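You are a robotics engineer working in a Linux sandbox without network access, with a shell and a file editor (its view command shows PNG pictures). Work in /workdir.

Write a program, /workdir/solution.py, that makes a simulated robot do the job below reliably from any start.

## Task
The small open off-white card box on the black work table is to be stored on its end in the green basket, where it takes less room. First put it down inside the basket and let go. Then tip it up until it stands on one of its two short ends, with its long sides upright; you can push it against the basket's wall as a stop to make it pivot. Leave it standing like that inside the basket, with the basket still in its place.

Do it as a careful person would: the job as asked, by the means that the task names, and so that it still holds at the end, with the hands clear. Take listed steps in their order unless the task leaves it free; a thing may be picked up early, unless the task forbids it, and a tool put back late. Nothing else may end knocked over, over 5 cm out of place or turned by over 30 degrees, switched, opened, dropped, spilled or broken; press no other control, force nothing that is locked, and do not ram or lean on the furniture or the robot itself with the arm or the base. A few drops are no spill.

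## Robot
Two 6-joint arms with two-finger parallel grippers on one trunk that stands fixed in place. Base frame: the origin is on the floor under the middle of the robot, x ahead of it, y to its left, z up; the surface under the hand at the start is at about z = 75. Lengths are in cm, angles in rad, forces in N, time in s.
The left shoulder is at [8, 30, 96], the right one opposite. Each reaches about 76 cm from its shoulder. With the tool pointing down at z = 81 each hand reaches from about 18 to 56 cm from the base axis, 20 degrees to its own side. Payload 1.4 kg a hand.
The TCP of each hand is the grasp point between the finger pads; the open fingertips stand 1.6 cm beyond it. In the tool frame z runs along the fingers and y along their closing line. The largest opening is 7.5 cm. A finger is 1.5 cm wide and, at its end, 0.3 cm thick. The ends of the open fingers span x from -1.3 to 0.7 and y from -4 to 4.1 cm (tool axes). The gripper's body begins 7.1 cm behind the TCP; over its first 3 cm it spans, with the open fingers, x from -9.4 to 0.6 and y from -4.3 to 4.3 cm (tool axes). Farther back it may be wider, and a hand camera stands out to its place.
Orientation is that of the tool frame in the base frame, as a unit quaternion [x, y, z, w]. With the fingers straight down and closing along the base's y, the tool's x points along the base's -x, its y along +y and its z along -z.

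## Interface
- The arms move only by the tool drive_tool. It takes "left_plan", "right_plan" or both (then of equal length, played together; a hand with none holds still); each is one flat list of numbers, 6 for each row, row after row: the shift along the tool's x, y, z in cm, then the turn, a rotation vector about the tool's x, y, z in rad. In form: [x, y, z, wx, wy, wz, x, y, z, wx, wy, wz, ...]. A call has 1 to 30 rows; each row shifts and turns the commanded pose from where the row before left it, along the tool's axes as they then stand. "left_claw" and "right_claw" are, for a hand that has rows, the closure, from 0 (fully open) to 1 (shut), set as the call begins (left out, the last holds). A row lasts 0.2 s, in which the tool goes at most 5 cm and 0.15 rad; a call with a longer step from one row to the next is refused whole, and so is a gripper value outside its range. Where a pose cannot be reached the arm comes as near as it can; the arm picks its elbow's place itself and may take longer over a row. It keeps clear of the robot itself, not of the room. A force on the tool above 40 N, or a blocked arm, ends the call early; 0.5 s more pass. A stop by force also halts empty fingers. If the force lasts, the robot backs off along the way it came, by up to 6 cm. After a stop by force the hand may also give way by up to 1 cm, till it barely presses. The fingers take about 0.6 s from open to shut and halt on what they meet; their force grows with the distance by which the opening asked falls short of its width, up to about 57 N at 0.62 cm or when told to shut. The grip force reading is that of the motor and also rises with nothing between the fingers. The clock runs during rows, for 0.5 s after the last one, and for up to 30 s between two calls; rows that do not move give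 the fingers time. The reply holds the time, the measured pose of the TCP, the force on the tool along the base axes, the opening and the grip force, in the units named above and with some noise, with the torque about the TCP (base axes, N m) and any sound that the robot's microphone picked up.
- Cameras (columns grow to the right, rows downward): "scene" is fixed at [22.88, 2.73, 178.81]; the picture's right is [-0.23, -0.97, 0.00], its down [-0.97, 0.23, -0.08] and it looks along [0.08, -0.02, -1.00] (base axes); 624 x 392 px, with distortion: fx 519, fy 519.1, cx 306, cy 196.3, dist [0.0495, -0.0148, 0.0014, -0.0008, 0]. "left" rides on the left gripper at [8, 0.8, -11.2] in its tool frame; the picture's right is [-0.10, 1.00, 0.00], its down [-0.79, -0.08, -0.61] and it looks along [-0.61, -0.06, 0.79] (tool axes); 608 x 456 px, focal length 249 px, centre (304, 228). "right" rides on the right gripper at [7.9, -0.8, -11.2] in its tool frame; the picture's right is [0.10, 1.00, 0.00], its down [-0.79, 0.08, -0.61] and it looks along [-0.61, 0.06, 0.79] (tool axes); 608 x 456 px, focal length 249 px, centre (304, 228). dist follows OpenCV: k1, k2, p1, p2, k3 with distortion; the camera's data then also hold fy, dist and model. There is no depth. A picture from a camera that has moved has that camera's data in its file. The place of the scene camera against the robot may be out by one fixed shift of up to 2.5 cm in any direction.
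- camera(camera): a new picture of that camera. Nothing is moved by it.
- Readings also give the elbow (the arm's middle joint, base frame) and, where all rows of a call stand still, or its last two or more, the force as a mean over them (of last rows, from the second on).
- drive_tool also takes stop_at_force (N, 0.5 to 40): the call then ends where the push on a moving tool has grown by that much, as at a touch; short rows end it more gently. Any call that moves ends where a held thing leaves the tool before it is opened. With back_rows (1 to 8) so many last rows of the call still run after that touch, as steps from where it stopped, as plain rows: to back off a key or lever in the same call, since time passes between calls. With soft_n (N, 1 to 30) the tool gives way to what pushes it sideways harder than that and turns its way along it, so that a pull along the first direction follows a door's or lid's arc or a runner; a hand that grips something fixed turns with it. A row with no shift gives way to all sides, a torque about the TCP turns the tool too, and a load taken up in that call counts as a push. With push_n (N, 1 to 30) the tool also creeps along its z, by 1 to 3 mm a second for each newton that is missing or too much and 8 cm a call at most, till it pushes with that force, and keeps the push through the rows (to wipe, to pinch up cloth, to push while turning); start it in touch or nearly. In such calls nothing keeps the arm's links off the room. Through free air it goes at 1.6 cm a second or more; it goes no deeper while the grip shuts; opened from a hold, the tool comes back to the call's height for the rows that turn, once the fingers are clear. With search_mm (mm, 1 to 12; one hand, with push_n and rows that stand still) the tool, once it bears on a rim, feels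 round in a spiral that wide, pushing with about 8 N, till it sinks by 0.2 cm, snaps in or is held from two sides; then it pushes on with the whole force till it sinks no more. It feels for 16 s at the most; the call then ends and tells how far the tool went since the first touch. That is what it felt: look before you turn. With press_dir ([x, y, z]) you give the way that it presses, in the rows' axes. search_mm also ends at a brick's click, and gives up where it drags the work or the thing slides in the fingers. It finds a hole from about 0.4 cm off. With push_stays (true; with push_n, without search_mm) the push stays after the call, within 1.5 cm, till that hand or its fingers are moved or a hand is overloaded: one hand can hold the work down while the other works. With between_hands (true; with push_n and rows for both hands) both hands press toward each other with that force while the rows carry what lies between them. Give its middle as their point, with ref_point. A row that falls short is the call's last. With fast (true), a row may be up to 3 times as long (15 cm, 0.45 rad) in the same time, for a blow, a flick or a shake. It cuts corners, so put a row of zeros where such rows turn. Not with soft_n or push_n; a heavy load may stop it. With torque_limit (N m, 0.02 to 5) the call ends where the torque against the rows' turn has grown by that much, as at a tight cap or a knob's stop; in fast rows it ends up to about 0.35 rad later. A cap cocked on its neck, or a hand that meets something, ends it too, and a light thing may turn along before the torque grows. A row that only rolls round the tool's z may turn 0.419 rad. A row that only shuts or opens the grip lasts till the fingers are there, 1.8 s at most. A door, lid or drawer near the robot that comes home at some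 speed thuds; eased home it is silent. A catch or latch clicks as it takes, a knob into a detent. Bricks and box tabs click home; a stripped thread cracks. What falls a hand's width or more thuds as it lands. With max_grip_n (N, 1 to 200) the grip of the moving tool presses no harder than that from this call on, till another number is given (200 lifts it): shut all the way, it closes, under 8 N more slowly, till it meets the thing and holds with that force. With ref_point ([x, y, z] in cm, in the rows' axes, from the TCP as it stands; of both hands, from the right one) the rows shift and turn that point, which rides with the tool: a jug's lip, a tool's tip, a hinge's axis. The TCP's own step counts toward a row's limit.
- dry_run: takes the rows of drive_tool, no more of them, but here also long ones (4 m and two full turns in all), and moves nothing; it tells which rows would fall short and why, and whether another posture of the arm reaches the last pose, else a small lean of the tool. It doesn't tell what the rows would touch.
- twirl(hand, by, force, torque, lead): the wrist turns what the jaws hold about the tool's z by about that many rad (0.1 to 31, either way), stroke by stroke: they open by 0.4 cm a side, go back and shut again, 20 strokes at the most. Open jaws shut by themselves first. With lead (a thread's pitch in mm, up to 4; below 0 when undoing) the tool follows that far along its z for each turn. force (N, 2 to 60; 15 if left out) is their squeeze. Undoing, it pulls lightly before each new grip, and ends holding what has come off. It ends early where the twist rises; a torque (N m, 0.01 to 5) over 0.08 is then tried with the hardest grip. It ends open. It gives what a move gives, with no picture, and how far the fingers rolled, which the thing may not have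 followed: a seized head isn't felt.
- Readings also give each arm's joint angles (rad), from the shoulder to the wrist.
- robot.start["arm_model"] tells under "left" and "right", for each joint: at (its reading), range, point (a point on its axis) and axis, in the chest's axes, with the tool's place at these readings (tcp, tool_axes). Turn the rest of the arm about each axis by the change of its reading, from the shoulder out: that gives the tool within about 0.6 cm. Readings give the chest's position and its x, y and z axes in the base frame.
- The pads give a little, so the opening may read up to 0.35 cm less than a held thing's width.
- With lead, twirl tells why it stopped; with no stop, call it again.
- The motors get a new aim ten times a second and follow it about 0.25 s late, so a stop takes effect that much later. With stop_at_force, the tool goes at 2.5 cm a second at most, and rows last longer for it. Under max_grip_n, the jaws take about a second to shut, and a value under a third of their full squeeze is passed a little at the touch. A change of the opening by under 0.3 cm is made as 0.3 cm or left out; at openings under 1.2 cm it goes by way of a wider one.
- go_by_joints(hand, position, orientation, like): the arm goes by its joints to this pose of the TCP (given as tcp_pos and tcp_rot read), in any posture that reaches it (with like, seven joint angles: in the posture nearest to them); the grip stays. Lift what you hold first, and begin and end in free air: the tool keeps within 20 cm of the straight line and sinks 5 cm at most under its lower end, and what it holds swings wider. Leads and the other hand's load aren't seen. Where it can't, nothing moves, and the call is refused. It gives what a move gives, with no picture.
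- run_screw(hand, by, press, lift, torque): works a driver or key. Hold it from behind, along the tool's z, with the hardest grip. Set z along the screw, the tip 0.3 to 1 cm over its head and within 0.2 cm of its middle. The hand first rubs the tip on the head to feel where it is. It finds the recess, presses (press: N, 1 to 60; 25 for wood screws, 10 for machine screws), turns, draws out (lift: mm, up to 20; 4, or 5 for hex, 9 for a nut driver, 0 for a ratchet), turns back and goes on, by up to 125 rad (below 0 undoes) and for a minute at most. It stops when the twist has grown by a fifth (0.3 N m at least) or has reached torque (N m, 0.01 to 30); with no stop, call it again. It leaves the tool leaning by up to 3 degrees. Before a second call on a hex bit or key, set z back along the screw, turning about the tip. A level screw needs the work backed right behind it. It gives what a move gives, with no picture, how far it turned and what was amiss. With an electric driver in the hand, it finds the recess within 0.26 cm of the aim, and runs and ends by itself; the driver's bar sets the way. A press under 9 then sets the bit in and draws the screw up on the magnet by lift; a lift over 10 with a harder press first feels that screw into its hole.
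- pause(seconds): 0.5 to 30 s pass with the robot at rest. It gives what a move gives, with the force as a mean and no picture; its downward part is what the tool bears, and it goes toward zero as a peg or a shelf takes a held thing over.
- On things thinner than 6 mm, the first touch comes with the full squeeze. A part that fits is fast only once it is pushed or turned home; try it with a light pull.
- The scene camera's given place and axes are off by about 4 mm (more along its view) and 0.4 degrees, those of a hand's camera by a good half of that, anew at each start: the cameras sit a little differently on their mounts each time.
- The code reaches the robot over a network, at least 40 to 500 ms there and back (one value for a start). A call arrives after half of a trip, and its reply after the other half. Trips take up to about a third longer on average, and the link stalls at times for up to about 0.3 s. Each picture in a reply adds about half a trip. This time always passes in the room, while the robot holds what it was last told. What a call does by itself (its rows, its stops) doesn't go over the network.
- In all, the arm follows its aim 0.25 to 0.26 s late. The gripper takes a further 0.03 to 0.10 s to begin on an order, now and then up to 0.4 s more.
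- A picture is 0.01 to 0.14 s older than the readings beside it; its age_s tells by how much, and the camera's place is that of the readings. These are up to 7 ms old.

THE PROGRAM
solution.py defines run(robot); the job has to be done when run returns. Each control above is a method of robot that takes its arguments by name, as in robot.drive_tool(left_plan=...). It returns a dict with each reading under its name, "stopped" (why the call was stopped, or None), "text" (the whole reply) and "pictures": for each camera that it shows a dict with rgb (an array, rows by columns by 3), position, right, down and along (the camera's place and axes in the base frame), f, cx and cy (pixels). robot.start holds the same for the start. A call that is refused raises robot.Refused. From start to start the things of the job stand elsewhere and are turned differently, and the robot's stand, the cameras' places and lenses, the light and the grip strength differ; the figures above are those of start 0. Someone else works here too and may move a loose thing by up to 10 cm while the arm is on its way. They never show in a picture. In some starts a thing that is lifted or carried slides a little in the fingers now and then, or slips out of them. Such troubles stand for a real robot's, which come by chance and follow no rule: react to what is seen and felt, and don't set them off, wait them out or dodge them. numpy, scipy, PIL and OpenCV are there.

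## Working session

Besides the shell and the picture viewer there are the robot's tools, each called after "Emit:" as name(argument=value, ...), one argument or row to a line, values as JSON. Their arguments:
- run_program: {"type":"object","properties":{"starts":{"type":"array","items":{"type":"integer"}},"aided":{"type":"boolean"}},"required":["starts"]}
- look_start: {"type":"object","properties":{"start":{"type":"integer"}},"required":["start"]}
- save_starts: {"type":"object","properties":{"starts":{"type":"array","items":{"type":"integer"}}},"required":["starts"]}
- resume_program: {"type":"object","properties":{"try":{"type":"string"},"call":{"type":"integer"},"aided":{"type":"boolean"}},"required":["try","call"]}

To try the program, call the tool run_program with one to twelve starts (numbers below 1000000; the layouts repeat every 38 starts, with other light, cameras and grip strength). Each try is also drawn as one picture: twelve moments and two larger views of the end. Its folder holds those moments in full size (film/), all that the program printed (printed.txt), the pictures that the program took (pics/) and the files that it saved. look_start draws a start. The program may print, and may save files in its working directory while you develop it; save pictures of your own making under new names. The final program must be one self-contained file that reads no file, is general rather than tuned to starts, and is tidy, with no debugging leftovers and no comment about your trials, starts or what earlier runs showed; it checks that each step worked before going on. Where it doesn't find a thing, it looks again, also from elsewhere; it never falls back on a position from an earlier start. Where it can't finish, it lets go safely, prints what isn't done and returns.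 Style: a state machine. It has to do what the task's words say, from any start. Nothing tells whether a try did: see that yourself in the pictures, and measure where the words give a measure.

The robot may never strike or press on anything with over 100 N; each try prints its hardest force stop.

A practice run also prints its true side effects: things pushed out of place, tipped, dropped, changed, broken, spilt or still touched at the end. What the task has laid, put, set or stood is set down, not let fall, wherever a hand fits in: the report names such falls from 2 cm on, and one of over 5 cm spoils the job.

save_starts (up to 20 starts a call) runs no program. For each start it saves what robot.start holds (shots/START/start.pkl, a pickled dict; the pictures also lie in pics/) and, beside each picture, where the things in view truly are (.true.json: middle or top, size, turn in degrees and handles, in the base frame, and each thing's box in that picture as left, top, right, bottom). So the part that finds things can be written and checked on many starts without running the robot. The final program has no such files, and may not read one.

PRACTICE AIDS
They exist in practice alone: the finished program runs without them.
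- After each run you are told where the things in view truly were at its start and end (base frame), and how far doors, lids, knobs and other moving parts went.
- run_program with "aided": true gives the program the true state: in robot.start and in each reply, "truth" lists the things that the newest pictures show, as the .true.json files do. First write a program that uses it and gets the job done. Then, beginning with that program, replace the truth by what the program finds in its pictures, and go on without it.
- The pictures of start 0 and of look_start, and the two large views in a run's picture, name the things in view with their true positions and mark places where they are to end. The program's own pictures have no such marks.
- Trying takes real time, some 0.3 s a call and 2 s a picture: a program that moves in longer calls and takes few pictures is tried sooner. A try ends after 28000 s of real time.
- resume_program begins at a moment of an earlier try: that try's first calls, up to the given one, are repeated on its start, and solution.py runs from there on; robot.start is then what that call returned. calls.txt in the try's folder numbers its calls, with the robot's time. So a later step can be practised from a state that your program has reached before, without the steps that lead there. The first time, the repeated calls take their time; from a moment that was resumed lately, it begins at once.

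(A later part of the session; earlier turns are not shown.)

```bash
cd /workdir; ls; wc -l src/*; cat build.sh; cat src/a_base.py
```

```text
build.sh
dev
pics
runs
shots
solution.py
src
start0
tab.py
  324 src/a_base.py
  211 src/b_vision.py
  164 src/c_plan.py
  394 src/d_job.py
   73 src/z_debug.py
 1166 total
#!/bin/bash
cd /workdir
if [ "$1" = final ]; then cat src/[a-d]_*.py > solution.py; else cat src/[a-d]_*.py src/z_debug.py > solution.py; fi
python3 -c "import ast;ast.parse(open('solution.py').read())"
"""Stores the open card box on its end in the green basket.

One hand pinches a wall of the box, sets it down in the basket and lets go. Then one hand holds the
basket down while a finger of the other pushes the box against an end wall and rolls it upright.
Lengths are in cm and angles in rad; a pose is a 4 x 4 matrix, or an array of them.
"""
from collections import namedtuple
from itertools import product

import cv2
import numpy as np
from scipy.ndimage import gaussian_filter1d, minimum_filter1d
from scipy.spatial.transform import Rotation

TABLE_Z = 75.0
BOX_W, BOX_L, BOX_H, CARD = 6.5, 8.5, 3.5, 0.28
BASKET_W, BASKET_L, BASKET_H, RIM = 13.2, 28.8, 6.0, 0.42
FLOOR_W, FLOOR_L, FLOOR_H = 9.5, 25.0, 0.4

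FULL_OPENING, PINCH_OPENING, RELEASE_OPENING, PUSH_OPENING = 7.5, 3.8, 1.5, 4.0
FINGERTIP = np.array([-0.3, 0.0, 1.6])
GRIP_FORCE = 14.0
HOVER, CLEAR_Z = 9.0, TABLE_Z + 11.5
LEAST_LAG, PRESS_DEPTH, CREEP = 0.35, 3.0, 0.8

UP = np.array([0.0, 0.0, 1.0])
DOWNWARD = np.diag([-1.0, 1.0, -1.0])


# ---------------------------------------------------------------- geometry

def norm(vectors):
    return np.linalg.norm(vectors, axis=-1)


def unit(vectors):
    return np.asarray(vectors, float) / norm(vectors)[..., None]


def turn(vectors):
    vectors = np.array(vectors, float)
    return Rotation.from_rotvec(vectors.reshape(-1, 3)).as_matrix().reshape(vectors.shape + (3,))


def rotation_vector(R):
    return Rotation.from_matrix(R.reshape(-1, 3, 3)).as_rotvec().reshape(R.shape[:-1])


def pose(position=(0, 0, 0), rotation=np.eye(3)):
    T = np.zeros(np.broadcast_shapes(np.shape(position)[:-1], np.shape(rotation)[:-2]) + (4, 4))
    T[..., :3, :3], T[..., :3, 3], T[..., 3, 3] = rotation, position, 1
    return T


def flat_pose(x=0.0, y=0.0, z=0.0, yaw=0.0):
    return pose((x, y, z), turn((0, 0, yaw)))


def tilted(about_x=0.0, about_y=0.0):
    return pose(rotation=turn((about_x, 0, 0)) @ turn((0, about_y, 0)))


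def raised(T, height):
    return pose(UP * height) @ T


def inverse(T):
    return np.linalg.inv(T)


def apply(T, points):
    shift = T[:3, 3] if T.ndim == 2 else T[..., None, :3, 3]
    return np.asarray(points, float) @ T[..., :3, :3].swapaxes(-1, -2) + shift


def wrap(angle, period=2 * np.pi):
    return (angle + period / 2) % period - period / 2


def yaw_of(T):
    return np.arctan2(T[1, 0], T[0, 0])


def signed_angle(a, b, axis):
    return np.arctan2(np.cross(a, b) @ axis, np.sum(a * b, axis=-1) - (a @ axis) * (b @ axis))


def agree(A, B, distance, angle):
    """Whether two flat poses of a thing that looks the same after a half turn are that close."""
    return norm(A[:2, 3] - B[:2, 3]) < distance and abs(wrap(yaw_of(A) - yaw_of(B), np.pi)) < angle


def rectangle(width, length, z):
    return np.array([(x * width / 2, y * length / 2, z) for x, y in ((1, 1), (-1, 1), (-1, -1), (1, -1))])


def hand_balls(opening):
    """Balls (x, y, z, radius) that stand for the fingers, the body and the camera, in the tool frame."""
    balls = [(x, side * (opening / 2 + radius), z, radius) for side in (-1, 1)
             for z, back, radius in ((1.4, -0.9, 0.2), (0.2, -1.5, 0.35), (-1.2, -2.4, 0.55),
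                                     (-3.0, -3.6, 0.85), (-5.2, -5.2, 1.2))
             for x in (0.5 - radius, back)]
    balls += [(x, y, -8.6, 1.7) for x in (-8.0, -4.4, -0.8) for y in (-2.9, 0.0, 2.9)]
    balls += [(-4.3, 0, -12.5, 3.8), (-4.3, 0, -17.0, 4.6), (3.0, 0, -11.5, 1.4), (5.5, 0, -11.5, 1.4),
              (8.5, 0, -11.8, 2.4)]
    return np.array(balls)


# ---------------------------------------------------------------- arms

class Kinematics:
    """Closed-form inverse of an arm: base yaw, three parallel pitch joints, wrist yaw and roll."""

    def __init__(self, model, chest):
        real = norm(model["axis"]) > 0.5
        self.at, self.range = np.array(model["at"])[real], np.array(model["range"])[real]
        self.point = p = apply(chest, np.array(model["point"])[real])
        self.axis = a = unit(np.array(model["axis"])[real] @ chest[:3, :3].T)
        axes = Rotation.from_matrix(np.array(model["tool_axes"]).T).as_matrix()
        self.tool = chest @ pose(model["tcp"], axes)
        self.wrist = p[5] + a[5] * ((p[4] - p[5]) @ a[5])
        self.upper, self.fore = norm(p[2] - p[1]), norm(p[3] - p[2])

    def solve(self, T):
        """Room left to the arm's nearest limit (below 0: out of reach); its elbow, wrist and wrist motor."""
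        p, a = self.point, self.axis

        def about(joint, angle):
            return turn(angle[..., None] * a[joint])

        def rotate(R, vectors):
            return (R @ vectors[..., None])[..., 0]

        change = T @ inverse(self.tool)
        wrist = rotate(change[..., :3, :3], self.wrist) + change[..., :3, 3] - p[0]
        bearing = signed_angle(np.cross(a[1], UP), wrist, a[0])
        back = about(0, -bearing)
        change = back @ change[..., :3, :3]
        roll_axis = rotate(change, a[5])
        straight = unit(np.cross(a[1], a[4]))
        straight *= np.sign(straight @ a[5])
        side = np.cross(a[4], straight)
        pitch = signed_angle(straight, roll_axis, a[1])
        sway = np.arcsin(np.clip(roll_axis @ side, -1, 1)) - np.arcsin(a[5] @ side)
        rolled = (about(1, pitch) @ about(4, sway)).swapaxes(-1, -2) @ change
        roll = signed_angle(side, rotate(rolled, side), a[5])
        span = p[0] + rotate(back, wrist) + rotate(about(1, pitch), p[3] - self.wrist) - p[1]
        length = norm(span)
        cosine = (length ** 2 + self.upper ** 2 - self.fore ** 2) / (2 * length * self.upper)
        upper = rotate(about(1, -np.arccos(np.clip(cosine, -1, 1))), unit(span) * self.upper)
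        lift = signed_angle(p[2] - p[1], upper, a[1])
        bend = signed_angle(p[3] - p[2], span - upper, a[1])
        joints = self.at + wrap(np.stack([bearing, lift, bend - lift, pitch - bend, sway, roll], axis=-1))
        joints[..., 5] = wrap(joints[..., 5])
        room = np.minimum(joints - self.range[:, 0], self.range[:, 1] - joints).min(axis=-1)
        room = np.minimum(room, 5.0 * (0.99 - length / (self.upper + self.fore)))
        motor = span + rotate(about(1, pitch), p[4] + 0.6 * (p[4] - self.wrist) - p[3])
        return room, [p[0] + rotate(about(0, bearing), p[1] - p[0] + v) for v in (upper, span, motor)]

    def room(self, T):
        return self.solve(T)[0]

    def balls(self, T, opening):
        """Centres and radii of balls that stand for the whole arm with its tool at T."""
        elbow, wrist, motor = self.solve(T)[1]
        hand = hand_balls(opening)
        links = [motor] + [elbow + f * (wrist - elbow) for f in np.linspace(0, 1, 6)]
        links += [elbow + f * (self.point[1] - elbow) for f in np.linspace(0.2, 1, 5)]
        centres = np.concatenate([apply(T, hand[:, :3]), np.stack(links, axis=-2)], axis=-2)
        return centres, np.r_[hand[:, 3], np.full(len(links), 4.5)]

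    def bearing(self, position):
        return np.arctan2(position[1] - self.point[0, 1], position[0] - self.point[0, 0])

    def sweep(self, start, end, shares):
        """Poses between two others, round the shoulder and without winding up the wrist."""
        ends = []
        for T in (start, end):
            bearing = self.bearing(T[:3, 3])
            twist = rotation_vector(turn(-UP * bearing) @ T[:3, :3] @ DOWNWARD.T)
            ends.append(np.r_[bearing, norm(T[:2, 3] - self.point[0, :2]), T[2, 3], twist])
        v = ends[0] + shares[:, None] * (ends[1] - ends[0])
        x, y = self.point[0, :2, None] + v[:, 1] * np.array([np.cos(v[:, 0]), np.sin(v[:, 0])])
        return pose(np.column_stack([x, y, v[:, 2]]), turn(v[:, :1] * UP) @ turn(v[:, 3:]) @ DOWNWARD)


class Setback(Exception):
    """A step did not work as it should; the job goes on from a fresh look."""


class Arm:
    """One arm. Its moves take true poses and allow for the error that its camera has shown."""

    def __init__(self, robot, name):
        self.robot, self.name = robot, name
        start = robot.start
        chest = pose(start["chest position"], np.array(start["chest axes"]).T)
        self.kinematics = Kinematics(start["arm_model"][name], chest)
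        self.take(start)
        self.aim = self.read
        self.skew, self.rise = np.eye(3), 0.0
        self.held = self.partner = None
        self.way_out = []
        shoulder = self.kinematics.point[0]
        self.side = np.sign(shoulder[1])
        self.home = flat_pose(*shoulder[:2], TABLE_Z + 26, 0.75 * self.side) @ pose((24, 0, 0), DOWNWARD)

    def take(self, reply):
        self.read = pose(reply[self.name + "_tcp_pos"], Rotation.from_quat(reply[self.name + "_tcp_rot"]).as_matrix())
        self.opening = reply[self.name + "_opening"]

    @property
    def tool(self):
        return pose(self.read[:3, 3] + UP * self.rise, self.skew @ self.read[:3, :3])

    def as_read(self, T):
        return pose(T[..., :3, 3] - UP * self.rise, self.skew.T @ T[..., :3, :3])

    def learn(self, view):
        self.skew, self.rise = turn((view.error[0], view.error[1], 0)), view.error[2]

    def learn_twist(self, angle):
        """Adds an error about the vertical; returns the motion that corrects what the camera has seen."""
        self.skew = turn(UP * angle) @ self.skew
        return flat_pose(*self.read[:3, 3], angle) @ pose(-self.read[:3, 3])

    def drive(self, aims, opening=None):
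        for first in range(0, len(aims), 30):
            part = aims[first:first + 30]
            steps = inverse(np.concatenate([self.aim[None], part[:-1]])) @ part
            rows = np.column_stack([steps[:, :3, 3], rotation_vector(steps[:, :3, :3])])
            call = {self.name + "_plan": rows.ravel().tolist(), "max_grip_n": GRIP_FORCE}
            if opening is not None:
                call[self.name + "_claw"] = 1 - opening / FULL_OPENING
            reply = self.robot.drive_tool(**call)
            self.take(reply)
            self.partner.take(reply)
            self.aim = self.read if reply["stopped"] else part[-1]
            if reply["stopped"]:
                raise Setback(f"the {self.name} arm was stopped: {reply['stopped']}")

    def line(self, aim, step):
        shift = aim[:3, 3] - self.aim[:3, 3]
        twist = rotation_vector(self.aim[:3, :3].T @ aim[:3, :3])
        count = int(max(norm(shift) / step, norm(twist) / 0.06)) + 1
        shares = np.arange(1, count + 1)[:, None] / count
        self.drive(pose(self.aim[:3, 3] + shares * shift, self.aim[:3, :3] @ turn(shares * twist)))

    def move(self, T, step=1.0):
        self.line(self.as_read(T), step)

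    def shift(self, vector, step=1.0):
        self.line(pose(vector) @ self.aim, step)

    def centre_over(self, T):
        """Goes to T in free air and takes out what the soft joints leave undone sideways."""
        self.move(T)
        for _ in range(2):
            miss = T[:3, 3] - self.tool[:3, 3]
            if norm(miss) > 3.0:
                raise Setback(f"the {self.name} hand did not get to its place")
            if norm(miss[:2]) > 0.25:
                self.shift(miss * (1, 1, 0))

    def lower(self, T):
        """Goes down to T, which should be free to reach."""
        drop = self.as_read(T)[2, 3] - LEAST_LAG - self.aim[2, 3]
        self.shift((*(T[:2, 3] - self.tool[:2, 3]), drop), step=0.7)
        miss = T[:3, 3] - self.tool[:3, 3]
        if miss[2] < -1.2:
            raise Setback(f"the {self.name} hand met something on its way down")
        if norm(miss) > 0.2:
            self.shift(miss)

    def press(self, T):
        """Goes down to T and bears on it. The aim also draws in, as a loaded arm creeps outward."""
        start, outward = self.aim, flat_pose(yaw=self.kinematics.bearing(T[:3, 3]))[:3, 0]
        self.shift(T[:3, 3] + 1.5 * UP - self.tool[:3, 3], step=0.7)
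        if self.tool[2, 3] > T[2, 3] + 4.5:
            raise Setback(f"the {self.name} hand met something on its way down")
        self.shift(T[:3, 3] - self.tool[:3, 3], step=0.4)
        self.way_out = [start, pose(0.3 * outward + 0.5 * UP) @ self.aim]
        self.shift(-PRESS_DEPTH * (UP + CREEP * outward), step=0.5)
        if abs(self.tool[2, 3] - T[2, 3]) > 1.3:
            raise Setback(f"the {self.name} hand did not meet the basket's floor")

    def travel(self, T, opening=None):
        """A long move above everything on the table, eased at both ends."""
        self.skew, self.rise = np.eye(3), 0.0
        fine = self.kinematics.sweep(self.aim, T, np.linspace(0, 1, 41))
        steps = inverse(fine[:-1]) @ fine[1:]
        pace = 4.0 if self.held is None else 2.5
        count = int(60 * max(norm(steps[:, :3, 3]).max() / pace, norm(rotation_vector(steps[:, :3, :3])).max() / 0.14)) + 1
        shares = np.arange(1, count + 1) / count
        self.drive(self.kinematics.sweep(self.aim, T, shares ** 2 * (3 - 2 * shares)), opening)

    def grip(self, opening):
        self.drive(np.array([self.aim] * 7), opening)

    def is_low(self):
        return self.aim[2, 3] < CLEAR_Z

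    def lift_clear(self):
        """Eases off what it presses, then goes straight up until the fingertips are above everything."""
        while self.way_out:
            self.line(self.way_out.pop(), step=0.6)
        if self.is_low():
            self.shift(UP * (CLEAR_Z + 0.5 - self.aim[2, 3]))

    def overlook(self, x, y):
        """A pose high over the table from which the hand's camera sees this place."""
        shoulder = self.kinematics.point[0, :2]
        distance = norm(shoulder - (x, y))
        return (flat_pose(*shoulder, TABLE_Z + 19, self.kinematics.bearing((x, y)))
                @ pose((np.clip(distance + 2, 24, 44), 0, 0)) @ tilted(about_y=-np.clip(0.02 * (distance - 34), 0, 0.55))
                @ pose(rotation=DOWNWARD))

    def parked(self):
        return norm(self.aim[:3, 3] - self.home[:3, 3]) < 1

    def park(self):
        if not self.parked():
            self.lift_clear()
            self.travel(self.home)
```

```bash
cd /workdir; cat src/c_plan.py
```

```text
# ---------------------------------------------------------------- planning

Transfer = namedtuple("Transfer", "cost arm grip goal in_basket")
Tipping = namedtuple("Tipping", "cost pusher holder end finger hold")

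# Places of the pushing fingertip are (distance from the wall's foot, height over the floor). The aims
# of the first part of the arc lie inside the box, so that the soft arm presses the pad on its end.
LANDING_GAP, HOOK_GAP, PUSH_HEIGHT, LEAVE_HEIGHT = 1.6, 1.5, 0.7, 13.0
LIFT_ARC = ((7.2, PUSH_HEIGHT), (6.8, 3.4), (5.9, 5.2), (4.9, 6.4), (4.4, 7.0))
ARC_END = (1.2, BOX_L)

# In the rest of the arc the aim runs ahead of the fingertip, and above or below it by its distance.
ROLL_LEAD, ROLL_DISTANCES, ROLL_CLIMBS = 2.6, (2.2, 3.4, 5.5, 6.3), (-0.9, 0.0, 0.0, 0.2)


def pinches():
    """Tool poses that pinch a wall of the box, in its frame, and their costs."""
    poses, costs = [], []
    for wall, flip, tilt, slide in product(range(4), (0, np.pi), np.radians(np.arange(-40, 41, 10)), (0, -0.9)):
        middle = flat_pose(yaw=wall * np.pi / 2) @ flat_pose(y=((BOX_L, BOX_W)[wall % 2] - CARD) / 2, yaw=flip)
        poses.append(middle @ pose((slide, 0, 1.3), DOWNWARD) @ tilted(about_y=tilt) @ pose(-FINGERTIP))
        costs.append((tilt / 0.3) ** 2 + 0.3 * abs(slide) + 0.3 * (wall % 2))
    poses = np.array(poses)
    return poses, costs + tightness(wall_clearance(poses, PINCH_OPENING, BOX_W, BOX_L, BOX_H - 0.2, 0, 0.2), 0.6)


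def fingers():
    """Tool poses with one fingertip at the origin and its pad facing -y, and their costs."""
    poses, costs = [], []
    for flip, tilt, lean in product((0, 1), np.radians(np.arange(-30, 31, 10)), np.radians((0, 10, 20))):
        tip = FINGERTIP + (0, PUSH_OPENING * (0.5 - flip), 0)
        poses.append(tilted(-lean) @ flat_pose(yaw=flip * np.pi) @ pose(rotation=DOWNWARD)
                     @ tilted(about_y=tilt) @ pose(-tip))
        costs.append((tilt / 0.2) ** 2 + (lean / 0.2) ** 2)
    return np.array(poses), np.array(costs)


def wall_clearance(tools, opening, width, length, height, flare, thickness):
    """How near the hand comes to the walls of a tray; the tool poses are in the tray's frame."""
    balls = hand_balls(opening)
    x, y, z = np.moveaxis(apply(tools, balls[:, :3]), -1, 0)
    out = np.maximum(np.abs(x) - width / 2, np.abs(y) - length / 2)
    share = np.clip((out * flare + z * height) / (flare ** 2 + height ** 2), 0, 1)
    return (np.hypot(out - share * flare, z - share * height) - balls[:, 3]).min(axis=-1) - thickness


def basket_clearance(basket, tools, opening):
    flare = (BASKET_W - FLOOR_W) / 2 - RIM
    return wall_clearance(inverse(basket) @ tools, opening, FLOOR_W, FLOOR_L, BASKET_H - RIM, flare, RIM)


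def tightness(room, wanted):
    """A cost that grows as the room falls short of what is wanted; without any room it is infinite."""
    return np.where(room > 0, 6 * np.clip(1 - room / wanted, 0, 1) ** 2, np.inf)


def stance_cost(arm, tools, opening, basket, hover=HOVER):
    """The cost of coming straight down to these tool poses, by reach and by room."""
    reach = np.minimum(arm.kinematics.room(tools), arm.kinematics.room(raised(tools, hover)))
    body = hand_balls(opening)[-14:]
    over_table = (apply(tools, body[:, :3])[..., 2] - body[:, 3]).min(axis=-1) - TABLE_Z
    return (tightness(reach - 0.03, 0.3) + tightness(basket_clearance(basket, tools, opening), 1.2)
            + tightness(over_table - 1.5, 3.5))


def wall_frame(basket, end):
    """Frame at the foot of an end wall (0 or 1) on the basket's floor, with y leading away from the wall."""
    return basket @ flat_pose(z=FLOOR_H, yaw=end * np.pi) @ flat_pose(y=-FLOOR_L / 2)


def holds(arm, basket, wall):
    """Tool poses in which shut fingers press on the floor and touch the far wall, and their costs."""
    aside, tilt, lean, roll = np.array(list(product((-1.6, 0, 1.6), np.radians(range(0, 61, 10)),
                                                    np.radians((-15, 0, 15)), np.radians(range(-100, 101, 20))))).T
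    spots = apply(wall, np.outer(aside, (1, 0, 0)) + (0, FLOOR_L - 9, 0))
    rotations = (turn(UP * arm.kinematics.bearing(apply(wall, (0, FLOOR_L - 3, 0)))) @ turn(np.outer(-tilt, (0, 1, 0)))
                 @ turn(np.outer(lean, (1, 0, 0))) @ turn(np.outer(roll, UP)) @ DOWNWARD)
    tools = pose(spots + np.outer(np.abs(rotations[:, 2, 0]), 0.8 * UP), rotations) @ pose(-FINGERTIP)
    for _ in range(10):
        tools = pose(np.outer(basket_clearance(basket, tools, 0).clip(0), wall[:3, 1])) @ tools
    off_line = apply(inverse(wall) @ tools, [(-1.2, 0, -2.5)])[:, 0, 0]
    return tools, (tilt / 0.5) ** 2 + (lean / 0.4) ** 2 + (roll / 3) ** 2 + (off_line / 2) ** 2


def plan_tipping(arms, basket, end, gap):
    """The best way to tip a box that lies this far from an end wall, or None."""
    wall = wall_frame(basket, end)
    landing = gap + BOX_L + LANDING_GAP
    tips = wall @ pose([(0, landing, PUSH_HEIGHT), (0, landing, LEAVE_HEIGHT), (0, *LIFT_ARC[0]),
                        (0, *ARC_END), (0, 0, LEAVE_HEIGHT)])
    options = []
    for pusher, holder in (arms, arms[::-1]):
        pushes, push_costs = fingers()
        tools = tips[:, None] @ pushes
        push_costs = push_costs + stance_cost(pusher, tools, PUSH_OPENING, basket, hover=0).max(axis=0)
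        presses, press_costs = holds(holder, basket, wall)
        landings = pose(-HOOK_GAP * wall[:3, 1]) @ presses
        press_costs = press_costs + stance_cost(holder, landings, 0, basket)
        press_costs += tightness(holder.kinematics.room(presses), 0.05)
        press_costs += tightness(wall_clearance(inverse(wall @ flat_pose(y=gap + BOX_L / 2)) @ landings,
                                                0, BOX_W, BOX_L, BOX_H, 0, 0), 2.0)
        best = np.argsort(press_costs)[:200]
        held, held_radii = holder.kinematics.balls(landings[best], 0)
        for i in np.argsort(push_costs)[:4]:
            centres, radii = pusher.kinematics.balls(tools[[0, 1, 3], i], PUSH_OPENING)
            gaps = norm(held[:, :, None] - centres.reshape(-1, 3)) - held_radii[:, None] - np.tile(radii, 3)
            costs = push_costs[i] + press_costs[best] + tightness(gaps.min(axis=(1, 2)), 4.0)
            options.append(Tipping(costs.min(), pusher, holder, end, pushes[i],
                                   inverse(wall) @ presses[best[np.argmin(costs)]]))
    return cheapest(options)


def cheapest(options):
    return min((o for o in options if o and np.isfinite(o.cost)), key=lambda o: o.cost, default=None)


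def berths(arms, basket):
    """Poses for the box in the basket from which it can be tipped, and their costs."""
    poses, costs = [], []
    for end, gap in product((0, 1), (1.0, 2.4)):
        tipping = plan_tipping(arms, basket, end, gap + 0.4)
        for flip, aside in product((0, np.pi), (-0.5, 0, 0.5)):
            poses.append(wall_frame(basket, end) @ flat_pose(aside, gap + BOX_L / 2, 0, flip))
            costs.append(tipping.cost + 0.2 * gap + abs(aside) if tipping else np.inf)
    return np.array(poses), np.array(costs)


def plan_transfer(arms, basket, free_spots, grips, pick_costs):
    """The best next move of the box: into the basket, or first to a free spot where it is better reached."""
    all_grips, grip_costs = pinches()
    goals, goal_costs = berths(arms, basket)

    def into_basket(arm, grips):
        return goal_costs[:, None] + stance_cost(arm, goals[:, None] @ grips, RELEASE_OPENING, basket)

    def best(arm, costs, targets, in_basket):
        target, grip = np.unravel_index(np.argmin(costs), costs.shape)
        return Transfer(costs.min(), arm, grips[grip], targets[target], in_basket)

    direct = cheapest(best(arm, pick + into_basket(arm, grips), goals, True) for arm, pick in pick_costs.items())
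    spots = np.array([flat_pose(x, y, TABLE_Z, yaw) for x, y in free_spots for yaw in np.arange(8) * np.pi / 4
                      if np.any(np.abs(apply(inverse(basket), (x, y, 0))[:2]) > (BASKET_W / 2 + 7, BASKET_L / 2 + 7))])
    if not len(spots) or direct and direct.cost < goal_costs.min() + 5:
        return direct

    def on_table(arm, grips):
        return stance_cost(arm, spots[:, None] @ grips, PINCH_OPENING, basket)

    onward = np.min([grip_costs + on_table(arm, all_grips) + into_basket(arm, all_grips).min(axis=0)
                     for arm in arms], axis=(0, 2))
    return cheapest([direct] + [best(arm, 4 + pick + on_table(arm, grips) + onward[:, None], spots, False)
                                for arm, pick in pick_costs.items()])


def plan_pick(arms, basket, box, free_spots):
    grips, costs = pinches()
    return plan_transfer(arms, basket, free_spots, grips,
                         {arm: costs + stance_cost(arm, box @ grips, PINCH_OPENING, basket) for arm in arms})


def plan_put(arms, basket, transfer, free_spots):
    return plan_transfer(arms, basket, free_spots, transfer.grip[None], {transfer.arm: 0.0})
```

```bash
cd /workdir; cat src/d_job.py
```

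```text
# ---------------------------------------------------------------- the job

WORK_MIDDLE, WORK_RADIUS = (40.0, 0.0, TABLE_Z), 46.0
ALL_YAWS = np.radians(np.arange(0, 180, 7.5))
NEAR_YAWS = np.radians(np.arange(-15, 16, 5))
MOST_SETBACKS, MOST_STEPS = 2, 120
EMPTY_OPENING = 0.1


def like(T, earlier):
    """Of the two poses a half turn apart that mean the same, the one nearer to an earlier pose."""
    if earlier is not None and np.cos(yaw_of(T) - yaw_of(earlier)) < 0:
        return T @ flat_pose(yaw=np.pi)
    return T


class Job:
    """A state machine: each state is a method that returns the next state, or None at the end."""

    def __init__(self, robot):
        self.robot = robot
        self.arms = [Arm(robot, "left"), Arm(robot, "right")]
        self.arms[0].partner, self.arms[1].partner = self.arms[::-1]
        self.basket = self.box = self.posture = self.basket_yaw = None
        self.free_spots = []
        self.transfer = self.tipping = None
        self.put_down, self.falls, self.nudges = False, 0, 0

    def run(self):
        state, setbacks = self.survey, 0
        for _ in range(MOST_STEPS):
            try:
                state = state()
            except (Setback, self.robot.Refused) as trouble:
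                print(f"{state.__name__}: {trouble}")
                setbacks += 1
                state = self.recover
            if state is None:
                return
            if setbacks > MOST_SETBACKS:
                break
        self.give_up()

    # -------- seeing

    def view(self, arm=None):
        camera = "scene" if arm is None else arm.name
        view = View(self.robot.camera(camera=camera)["pictures"][camera], arm)
        for other in self.arms:
            if other is not arm:
                view.hide_arm(other)
        return view

    def in_basket(self, T):
        return self.basket is not None and np.all(
            np.abs(apply(inverse(self.basket), T[:3, 3])[:2]) < (FLOOR_W / 2, FLOOR_L / 2))

    def gap_to_wall(self, end):
        """How far the lying box is from an end wall; infinite unless it lies along the basket."""
        local = inverse(wall_frame(self.basket, end)) @ self.box
        return max(local[1, 3] - BOX_L / 2, 0) if abs(wrap(yaw_of(local), np.pi)) < 0.2 else np.inf

    def grounded(self, T):
        return flat_pose(*T[:2, 3], TABLE_Z + FLOOR_H * self.in_basket(T), yaw_of(T))

    def see_basket(self, view, centre=None, radius=None):
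        """Finds the basket near its last place, or else anywhere within a radius of a point."""
        if centre is None:
            guesses = [self.basket] + view.search(BASKET, self.basket[:3, 3], 6, yaw_of(self.basket) + NEAR_YAWS)[:2]
        else:
            guesses = view.search(BASKET, centre, radius, ALL_YAWS)[:4]
        fit = view.best_fit(BASKET, guesses, support=0.7)
        if fit is None:
            return False
        view.accept(fit)
        view.hide_near_walls(fit.T)
        self.basket = like(fit.T, self.basket)
        return True

    def see_box(self, view, centre, radius):
        """Finds the box within a radius of a point, lying open side up or standing in the basket."""
        guesses = [self.grounded(T) for T in view.search(LYING, centre, radius, ALL_YAWS)[:5]]
        fits = [view.best_fit(LYING, guesses, hollow=0.38)]
        if self.put_down and self.tipping:
            wall = wall_frame(self.basket, self.tipping.end)
            guesses = view.search(STANDING, apply(wall, (0, BOX_H, 0)), 4, yaw_of(wall) + 2 * NEAR_YAWS)[:2]
            fits += [view.best_fit(shape, guesses, support=0.75) for shape in (STANDING, *LEANING)]
        fit = max(filter(None, fits), key=merit, default=None)
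        if fit is None:
            return False
        view.accept(fit)
        self.box, self.posture = like(fit.T, self.box), fit.shape
        return True

    def look(self, arm):
        """Looks at the basket and the box with a hand's camera; tells whether the basket was seen."""
        view = self.view(arm)
        near = norm(self.basket[:2, 3] - arm.read[:2, 3]) < BASKET_L
        basket_seen = near and self.see_basket(view)
        if not self.see_box(view, self.box[:3, 3], 12):
            raise Setback("the box is not where it was")
        arm.learn(view)
        return basket_seen

    def see_held_box(self, arm, view):
        """Checks that the box is in the fingers, notes how it sits there, and masks it in the view."""
        if arm.opening < EMPTY_OPENING:
            arm.held = None
            raise Setback("the box is not in the fingers")
        sagged = [arm.read @ raised(tilted(about_y=angle), drop) @ arm.held
                  for angle, drop in ((0, 0), (0, 1), (-0.25, 0), (0.25, 0))]
        fit = view.best_fit(LYING, sagged, hollow=0.2)
        if fit is not None:
            arm.held = inverse(view.correction(fit.error) @ arm.read) @ fit.T
        view.hide(apply(arm.read @ arm.held, LYING.bodies[0]))

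    def see_free_spots(self, view):
        """Notes where the table is bare: evenly coloured like the table round the box."""
        angles = np.linspace(0, 2 * np.pi, 40)
        ring = np.column_stack([np.cos(angles), np.sin(angles), 0 * angles])
        disc = np.linspace(0.5, 7.5, 15)[:, None, None] * ring
        table = np.median(sample(view.rgb, view.project(self.box[:3, 3] + 8 * ring[None]))[0], axis=0)
        self.free_spots = []
        for x, y in product(range(28, 49, 4), range(-16, 25, 4)):
            pixels = view.project(disc + (x, y, TABLE_Z))
            contrast = np.log((sample(view.rgb, pixels) + 0.05) / (table + 0.05))
            if sample(view.valid, pixels).min() > 0.99 and np.abs(contrast).max() < 0.45:
                self.free_spots.append((x, y))

    # -------- states

    def survey(self):
        for arm in self.arms:
            arm.park()
        view = self.view()
        basket_seen = self.see_basket(view, WORK_MIDDLE, WORK_RADIUS)
        self.basket_yaw = yaw_of(self.basket) if basket_seen else None
        if basket_seen and self.see_box(view, WORK_MIDDLE, WORK_RADIUS):
            self.see_free_spots(view)
            return self.plan
        return self.scan

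    def scan(self):
        """Looks with the hands' cameras where the things were last, and then all over the table."""
        places = [T[:2, 3] for T in (self.box, self.basket) if T is not None]
        places += [(35, 5), (50, 10), (50, 30), (35, 30), (35, -5), (50, -10), (50, -30), (35, -30)]
        basket_seen = box_seen = False
        for x, y in places:
            arm = min(self.arms, key=lambda a: norm(a.kinematics.point[0, :2] - (x, y)))
            arm.partner.park()
            arm.travel(arm.overlook(x, y))
            view = self.view(arm)
            basket_seen |= self.see_basket(view, (x, y, TABLE_Z), 20)
            box_seen |= self.see_box(view, (x, y, TABLE_Z), 20)
            if basket_seen and box_seen:
                return self.plan
        raise Setback("the basket was not found" if box_seen else "the box was not found")

    def plan(self):
        if self.posture is not LYING:
            return self.return_to_box
        self.put_down = self.put_down and self.in_basket(self.box)
        gap, end = min((self.gap_to_wall(end), end) for end in (0, 1))
        tipping = plan_tipping(self.arms, self.basket, end, gap) if self.put_down and np.isfinite(gap) else None
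        self.transfer = plan_pick(self.arms, self.basket, self.box, self.free_spots)
        if tipping and (self.transfer is None or tipping.cost < self.transfer.cost + 5):
            self.tipping = tipping
            return self.hold
        if self.transfer is None:
            raise Setback("the hands cannot bring the box to a place where they can tip it")
        return self.approach

    def approach(self):
        arm, expected = self.transfer.arm, self.box
        arm.partner.park()
        arm.lift_clear()
        arm.travel(raised(self.box @ self.transfer.grip, HOVER), PINCH_OPENING)
        self.look(arm)
        return self.pinch if self.posture is LYING and agree(self.box, expected, 3.5, 0.25) else self.plan

    def pinch(self):
        arm, grip, expected = self.transfer.arm, self.transfer.grip, self.box
        arm.move(raised(self.box @ grip, 5.0))
        self.look(arm)
        if not agree(self.box, expected, 2.0, 0.15):
            arm.shift(UP * (HOVER - 4.0))
            return self.plan
        arm.centre_over(raised(self.box @ grip, 3.5))
        arm.lower(self.box @ grip)
        arm.grip(0)
        if not EMPTY_OPENING < arm.opening < 3 * CARD:
            raise Setback("the fingers did not close on a wall of the box")
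        arm.held = inverse(grip)
        self.put_down = False
        arm.shift(UP * (HOVER + 0.8))
        self.see_held_box(arm, self.view(arm))
        return self.carry

    def carry(self):
        arm, goal, expected = self.transfer.arm, self.transfer.goal, self.basket
        arm.travel(raised(goal @ self.transfer.grip, HOVER + 0.5))
        view = self.view(arm)
        self.see_held_box(arm, view)
        if self.transfer.in_basket:
            basket_seen = self.see_basket(view)
            if not basket_seen and not self.see_basket(self.view(), WORK_MIDDLE, WORK_RADIUS):
                raise Setback("the basket is not where it was")
            if not agree(self.basket, expected, 3.5, 0.2):
                return self.redirect
            arm.learn(view)
            self.transfer = self.transfer._replace(goal=self.basket @ inverse(expected) @ goal)
        return self.set_down

    def redirect(self):
        """Chooses a new place for the box in hand, as the basket has been moved."""
        transfer = plan_put(self.arms, self.basket, self.transfer, self.free_spots)
        if transfer is None:
            raise Setback("the basket has been moved out of reach")
        self.transfer, self.basket_yaw = transfer, None
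        return self.carry

    def set_down(self):
        arm = self.transfer.arm
        self.release(arm, self.transfer.goal)
        self.box = self.transfer.goal
        self.look(arm)
        self.put_down = self.in_basket(self.box)
        return self.plan

    def release(self, arm, goal):
        """Lowers the held box until it rests at the goal, lets go and rises."""
        tool = goal @ inverse(arm.held)
        arm.centre_over(raised(tool, BASKET_H + 1))
        arm.lower(raised(tool, 1.2))
        arm.shift(-UP * 2.0, step=0.3)
        if arm.tool[2, 3] > tool[2, 3] + 1.0:
            raise Setback("the box came down on something")
        arm.grip(RELEASE_OPENING)
        arm.held = None
        arm.shift(UP * (HOVER + 2))

    def hold(self):
        """Brings both hands over the basket and presses its floor down with one of them."""
        pusher, holder, expected = self.tipping.pusher, self.tipping.holder, self.basket
        wall = wall_frame(self.basket, self.tipping.end)
        moves = [(pusher, self.fingertip(0, self.landing()[1], LEAVE_HEIGHT - 2), PUSH_OPENING),
                 (holder, wall @ pose((0, -HOOK_GAP, HOVER + 1)) @ self.tipping.hold, 0)]
        for arm, T, opening in sorted(moves, key=lambda move: move[0].parked()):
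            arm.lift_clear()
            arm.travel(T, opening)
        view = self.view(holder)
        if self.see_basket(view):
            holder.learn(view)
        if not agree(self.basket, expected, 3.5, 0.2):
            raise Setback("the basket has been moved")
        landing, press = (wall_frame(self.basket, self.tipping.end) @ flat_pose(y=-gap) @ self.tipping.hold
                          for gap in (HOOK_GAP, 0.2))
        holder.centre_over(raised(landing, BASKET_H + 1))
        holder.press(press)
        return self.get_behind

    def box_at_wall(self):
        """The middle of the box's top: sideways, and from the wall's foot."""
        return apply(inverse(wall_frame(self.basket, self.tipping.end)), self.box[:3, 3])[:2]

    def landing(self):
        return self.box_at_wall() + (0, BOX_L / 2 + LANDING_GAP)

    def fingertip(self, aside, distance, height):
        return wall_frame(self.basket, self.tipping.end) @ pose((aside, distance, height)) @ self.tipping.finger

    def look_at_wall(self):
        """Looks at the basket and the box with the pushing hand, whose twist the scene camera reveals."""
        pusher = self.tipping.pusher
        if not self.look(pusher):
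            raise Setback("the basket's wall cannot be seen")
        if self.basket_yaw is not None:
            twist = pusher.learn_twist(np.clip(wrap(self.basket_yaw - yaw_of(self.basket), np.pi), -0.12, 0.12))
            self.basket, self.box = twist @ self.basket, twist @ self.box

    def get_behind(self):
        """Lowers the pushing finger behind the box; the other finger goes inside it."""
        pusher, expected = self.tipping.pusher, self.box
        self.look_at_wall()
        if self.posture is not LYING or not agree(self.box, expected, 4.5, 0.3):
            raise Setback("the box has been moved")
        pusher.centre_over(self.fingertip(*self.landing(), BASKET_H + 0.5))
        pusher.lower(self.fingertip(*self.landing(), PUSH_HEIGHT))
        return self.tip_up

    def tip_up(self):
        """Slides the box to the wall, lifts its end by the pad's friction and rolls it over its edge."""
        pusher, holder, aside = self.tipping.pusher, self.tipping.holder, self.box_at_wall()[0]
        to_wall = inverse(wall_frame(self.basket, self.tipping.end))
        holder_start = apply(to_wall, holder.read[:3, 3])[1]

        def progress():
            """The fingertip's distance from the wall and its height, and how far the basket has given way."""
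            given = apply(to_wall, holder.read[:3, 3])[1] - holder_start
            _, distance, height = (to_wall @ pusher.tool @ inverse(self.tipping.finger))[:3, 3]
            return distance - given, height, given

        distance, height = LIFT_ARC[0]
        pusher.move(self.fingertip(aside, distance, height - LEAST_LAG / 2), step=0.4)
        for distance, height in LIFT_ARC[1:]:
            pusher.move(self.fingertip(aside, distance + progress()[2], height), step=0.4)
        aim, relief, before = distance, 0.0, np.inf
        for _ in range(24):
            distance, height, given = progress()
            if distance < ARC_END[0] or relief > 0.6:
                break
            stuck = distance - aim > ROLL_LEAD - 0.3 and before - distance < 0.1
            relief, before = relief + 0.15 if stuck else max(relief - 0.15, 0), distance
            aim = max(aim - 0.5, distance - ROLL_LEAD)
            height = np.clip(height + relief + np.interp(distance, ROLL_DISTANCES, ROLL_CLIMBS), 7.2, 9.4)
            pusher.move(self.fingertip(aside, aim + given, height), step=0.3)
        distance, height, given = progress()
        pusher.move(self.fingertip(aside, distance + given - 0.5, 10.5), step=0.4)
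        pusher.move(self.fingertip(aside, 6.0, LEAVE_HEIGHT + 1))
        self.box = wall_frame(self.basket, self.tipping.end) @ flat_pose(aside, BOX_H)
        return self.check

    def return_to_box(self):
        self.tipping.holder.park()
        self.tipping.pusher.travel(self.fingertip(0, 6.0, LEAVE_HEIGHT + 1), PUSH_OPENING)
        return self.check

    def check(self):
        self.look_at_wall()
        if self.posture is LYING:
            return self.try_again
        if self.posture.lean > (0.0 if self.nudges < 2 else 0.1):
            return self.straighten
        return self.let_go if self.tipping.holder.is_low() else self.finish

    def try_again(self):
        """The box has fallen back: tips it anew from where it lies, if that is a fit place."""
        self.falls += 1
        if self.falls % 3 == 0 or not self.tipping.holder.way_out or self.gap_to_wall(self.tipping.end) > 3.0:
            raise Setback("the box did not stay up")
        print("check: the box fell back")
        return self.get_behind

    def let_go(self):
        self.tipping.holder.lift_clear()
        return self.check

    def straighten(self):
        """Nudges the top of the box a little past upright, in case it still leans on its edge."""
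        pusher = self.tipping.pusher
        self.nudges += 1
        aside, top = self.box_at_wall()
        behind = BOX_H / 2 + 0.8 + PUSH_OPENING
        pusher.centre_over(self.fingertip(aside, top + behind + 1.3, BOX_L + 2))
        pusher.lower(self.fingertip(aside, top + behind + 1.3, BOX_L - 1.4))
        pusher.move(self.fingertip(aside, max(0.6, top - 2.8) + behind, BOX_L - 1.5), step=0.3)
        pusher.move(self.fingertip(aside, top + behind + 1.0, BOX_L - 1.0), step=0.25)
        pusher.move(self.fingertip(aside, top + behind + 1.0, BOX_L + 3))
        pusher.move(self.fingertip(aside, 6.0, LEAVE_HEIGHT + 1))
        return self.check

    def finish(self):
        for arm in self.arms:
            arm.park()
        print("Done: the box stands on its end in the basket.")

    def recover(self):
        """Puts a held box back where it was taken, and frees both hands."""
        for arm in self.arms:
            if arm.held is not None and arm.opening > EMPTY_OPENING:
                arm.lift_clear()
                arm.travel(raised(self.box @ inverse(arm.held), HOVER))
                self.release(arm, self.box)
            elif EMPTY_OPENING < arm.opening < 1:
                arm.grip(RELEASE_OPENING)
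            arm.held = None
            arm.lift_clear()
        return self.survey

    def give_up(self):
        try:
            self.recover()
            for arm in self.arms:
                arm.park()
        except (Setback, self.robot.Refused) as trouble:
            print(f"give_up: {trouble}")
        print("Not done: the box is in the basket but does not stand on its end." if self.put_down
              else "Not done: the box has not been put into the basket, nor stood on its end.")


def run(robot):
    Job(robot).run()
```

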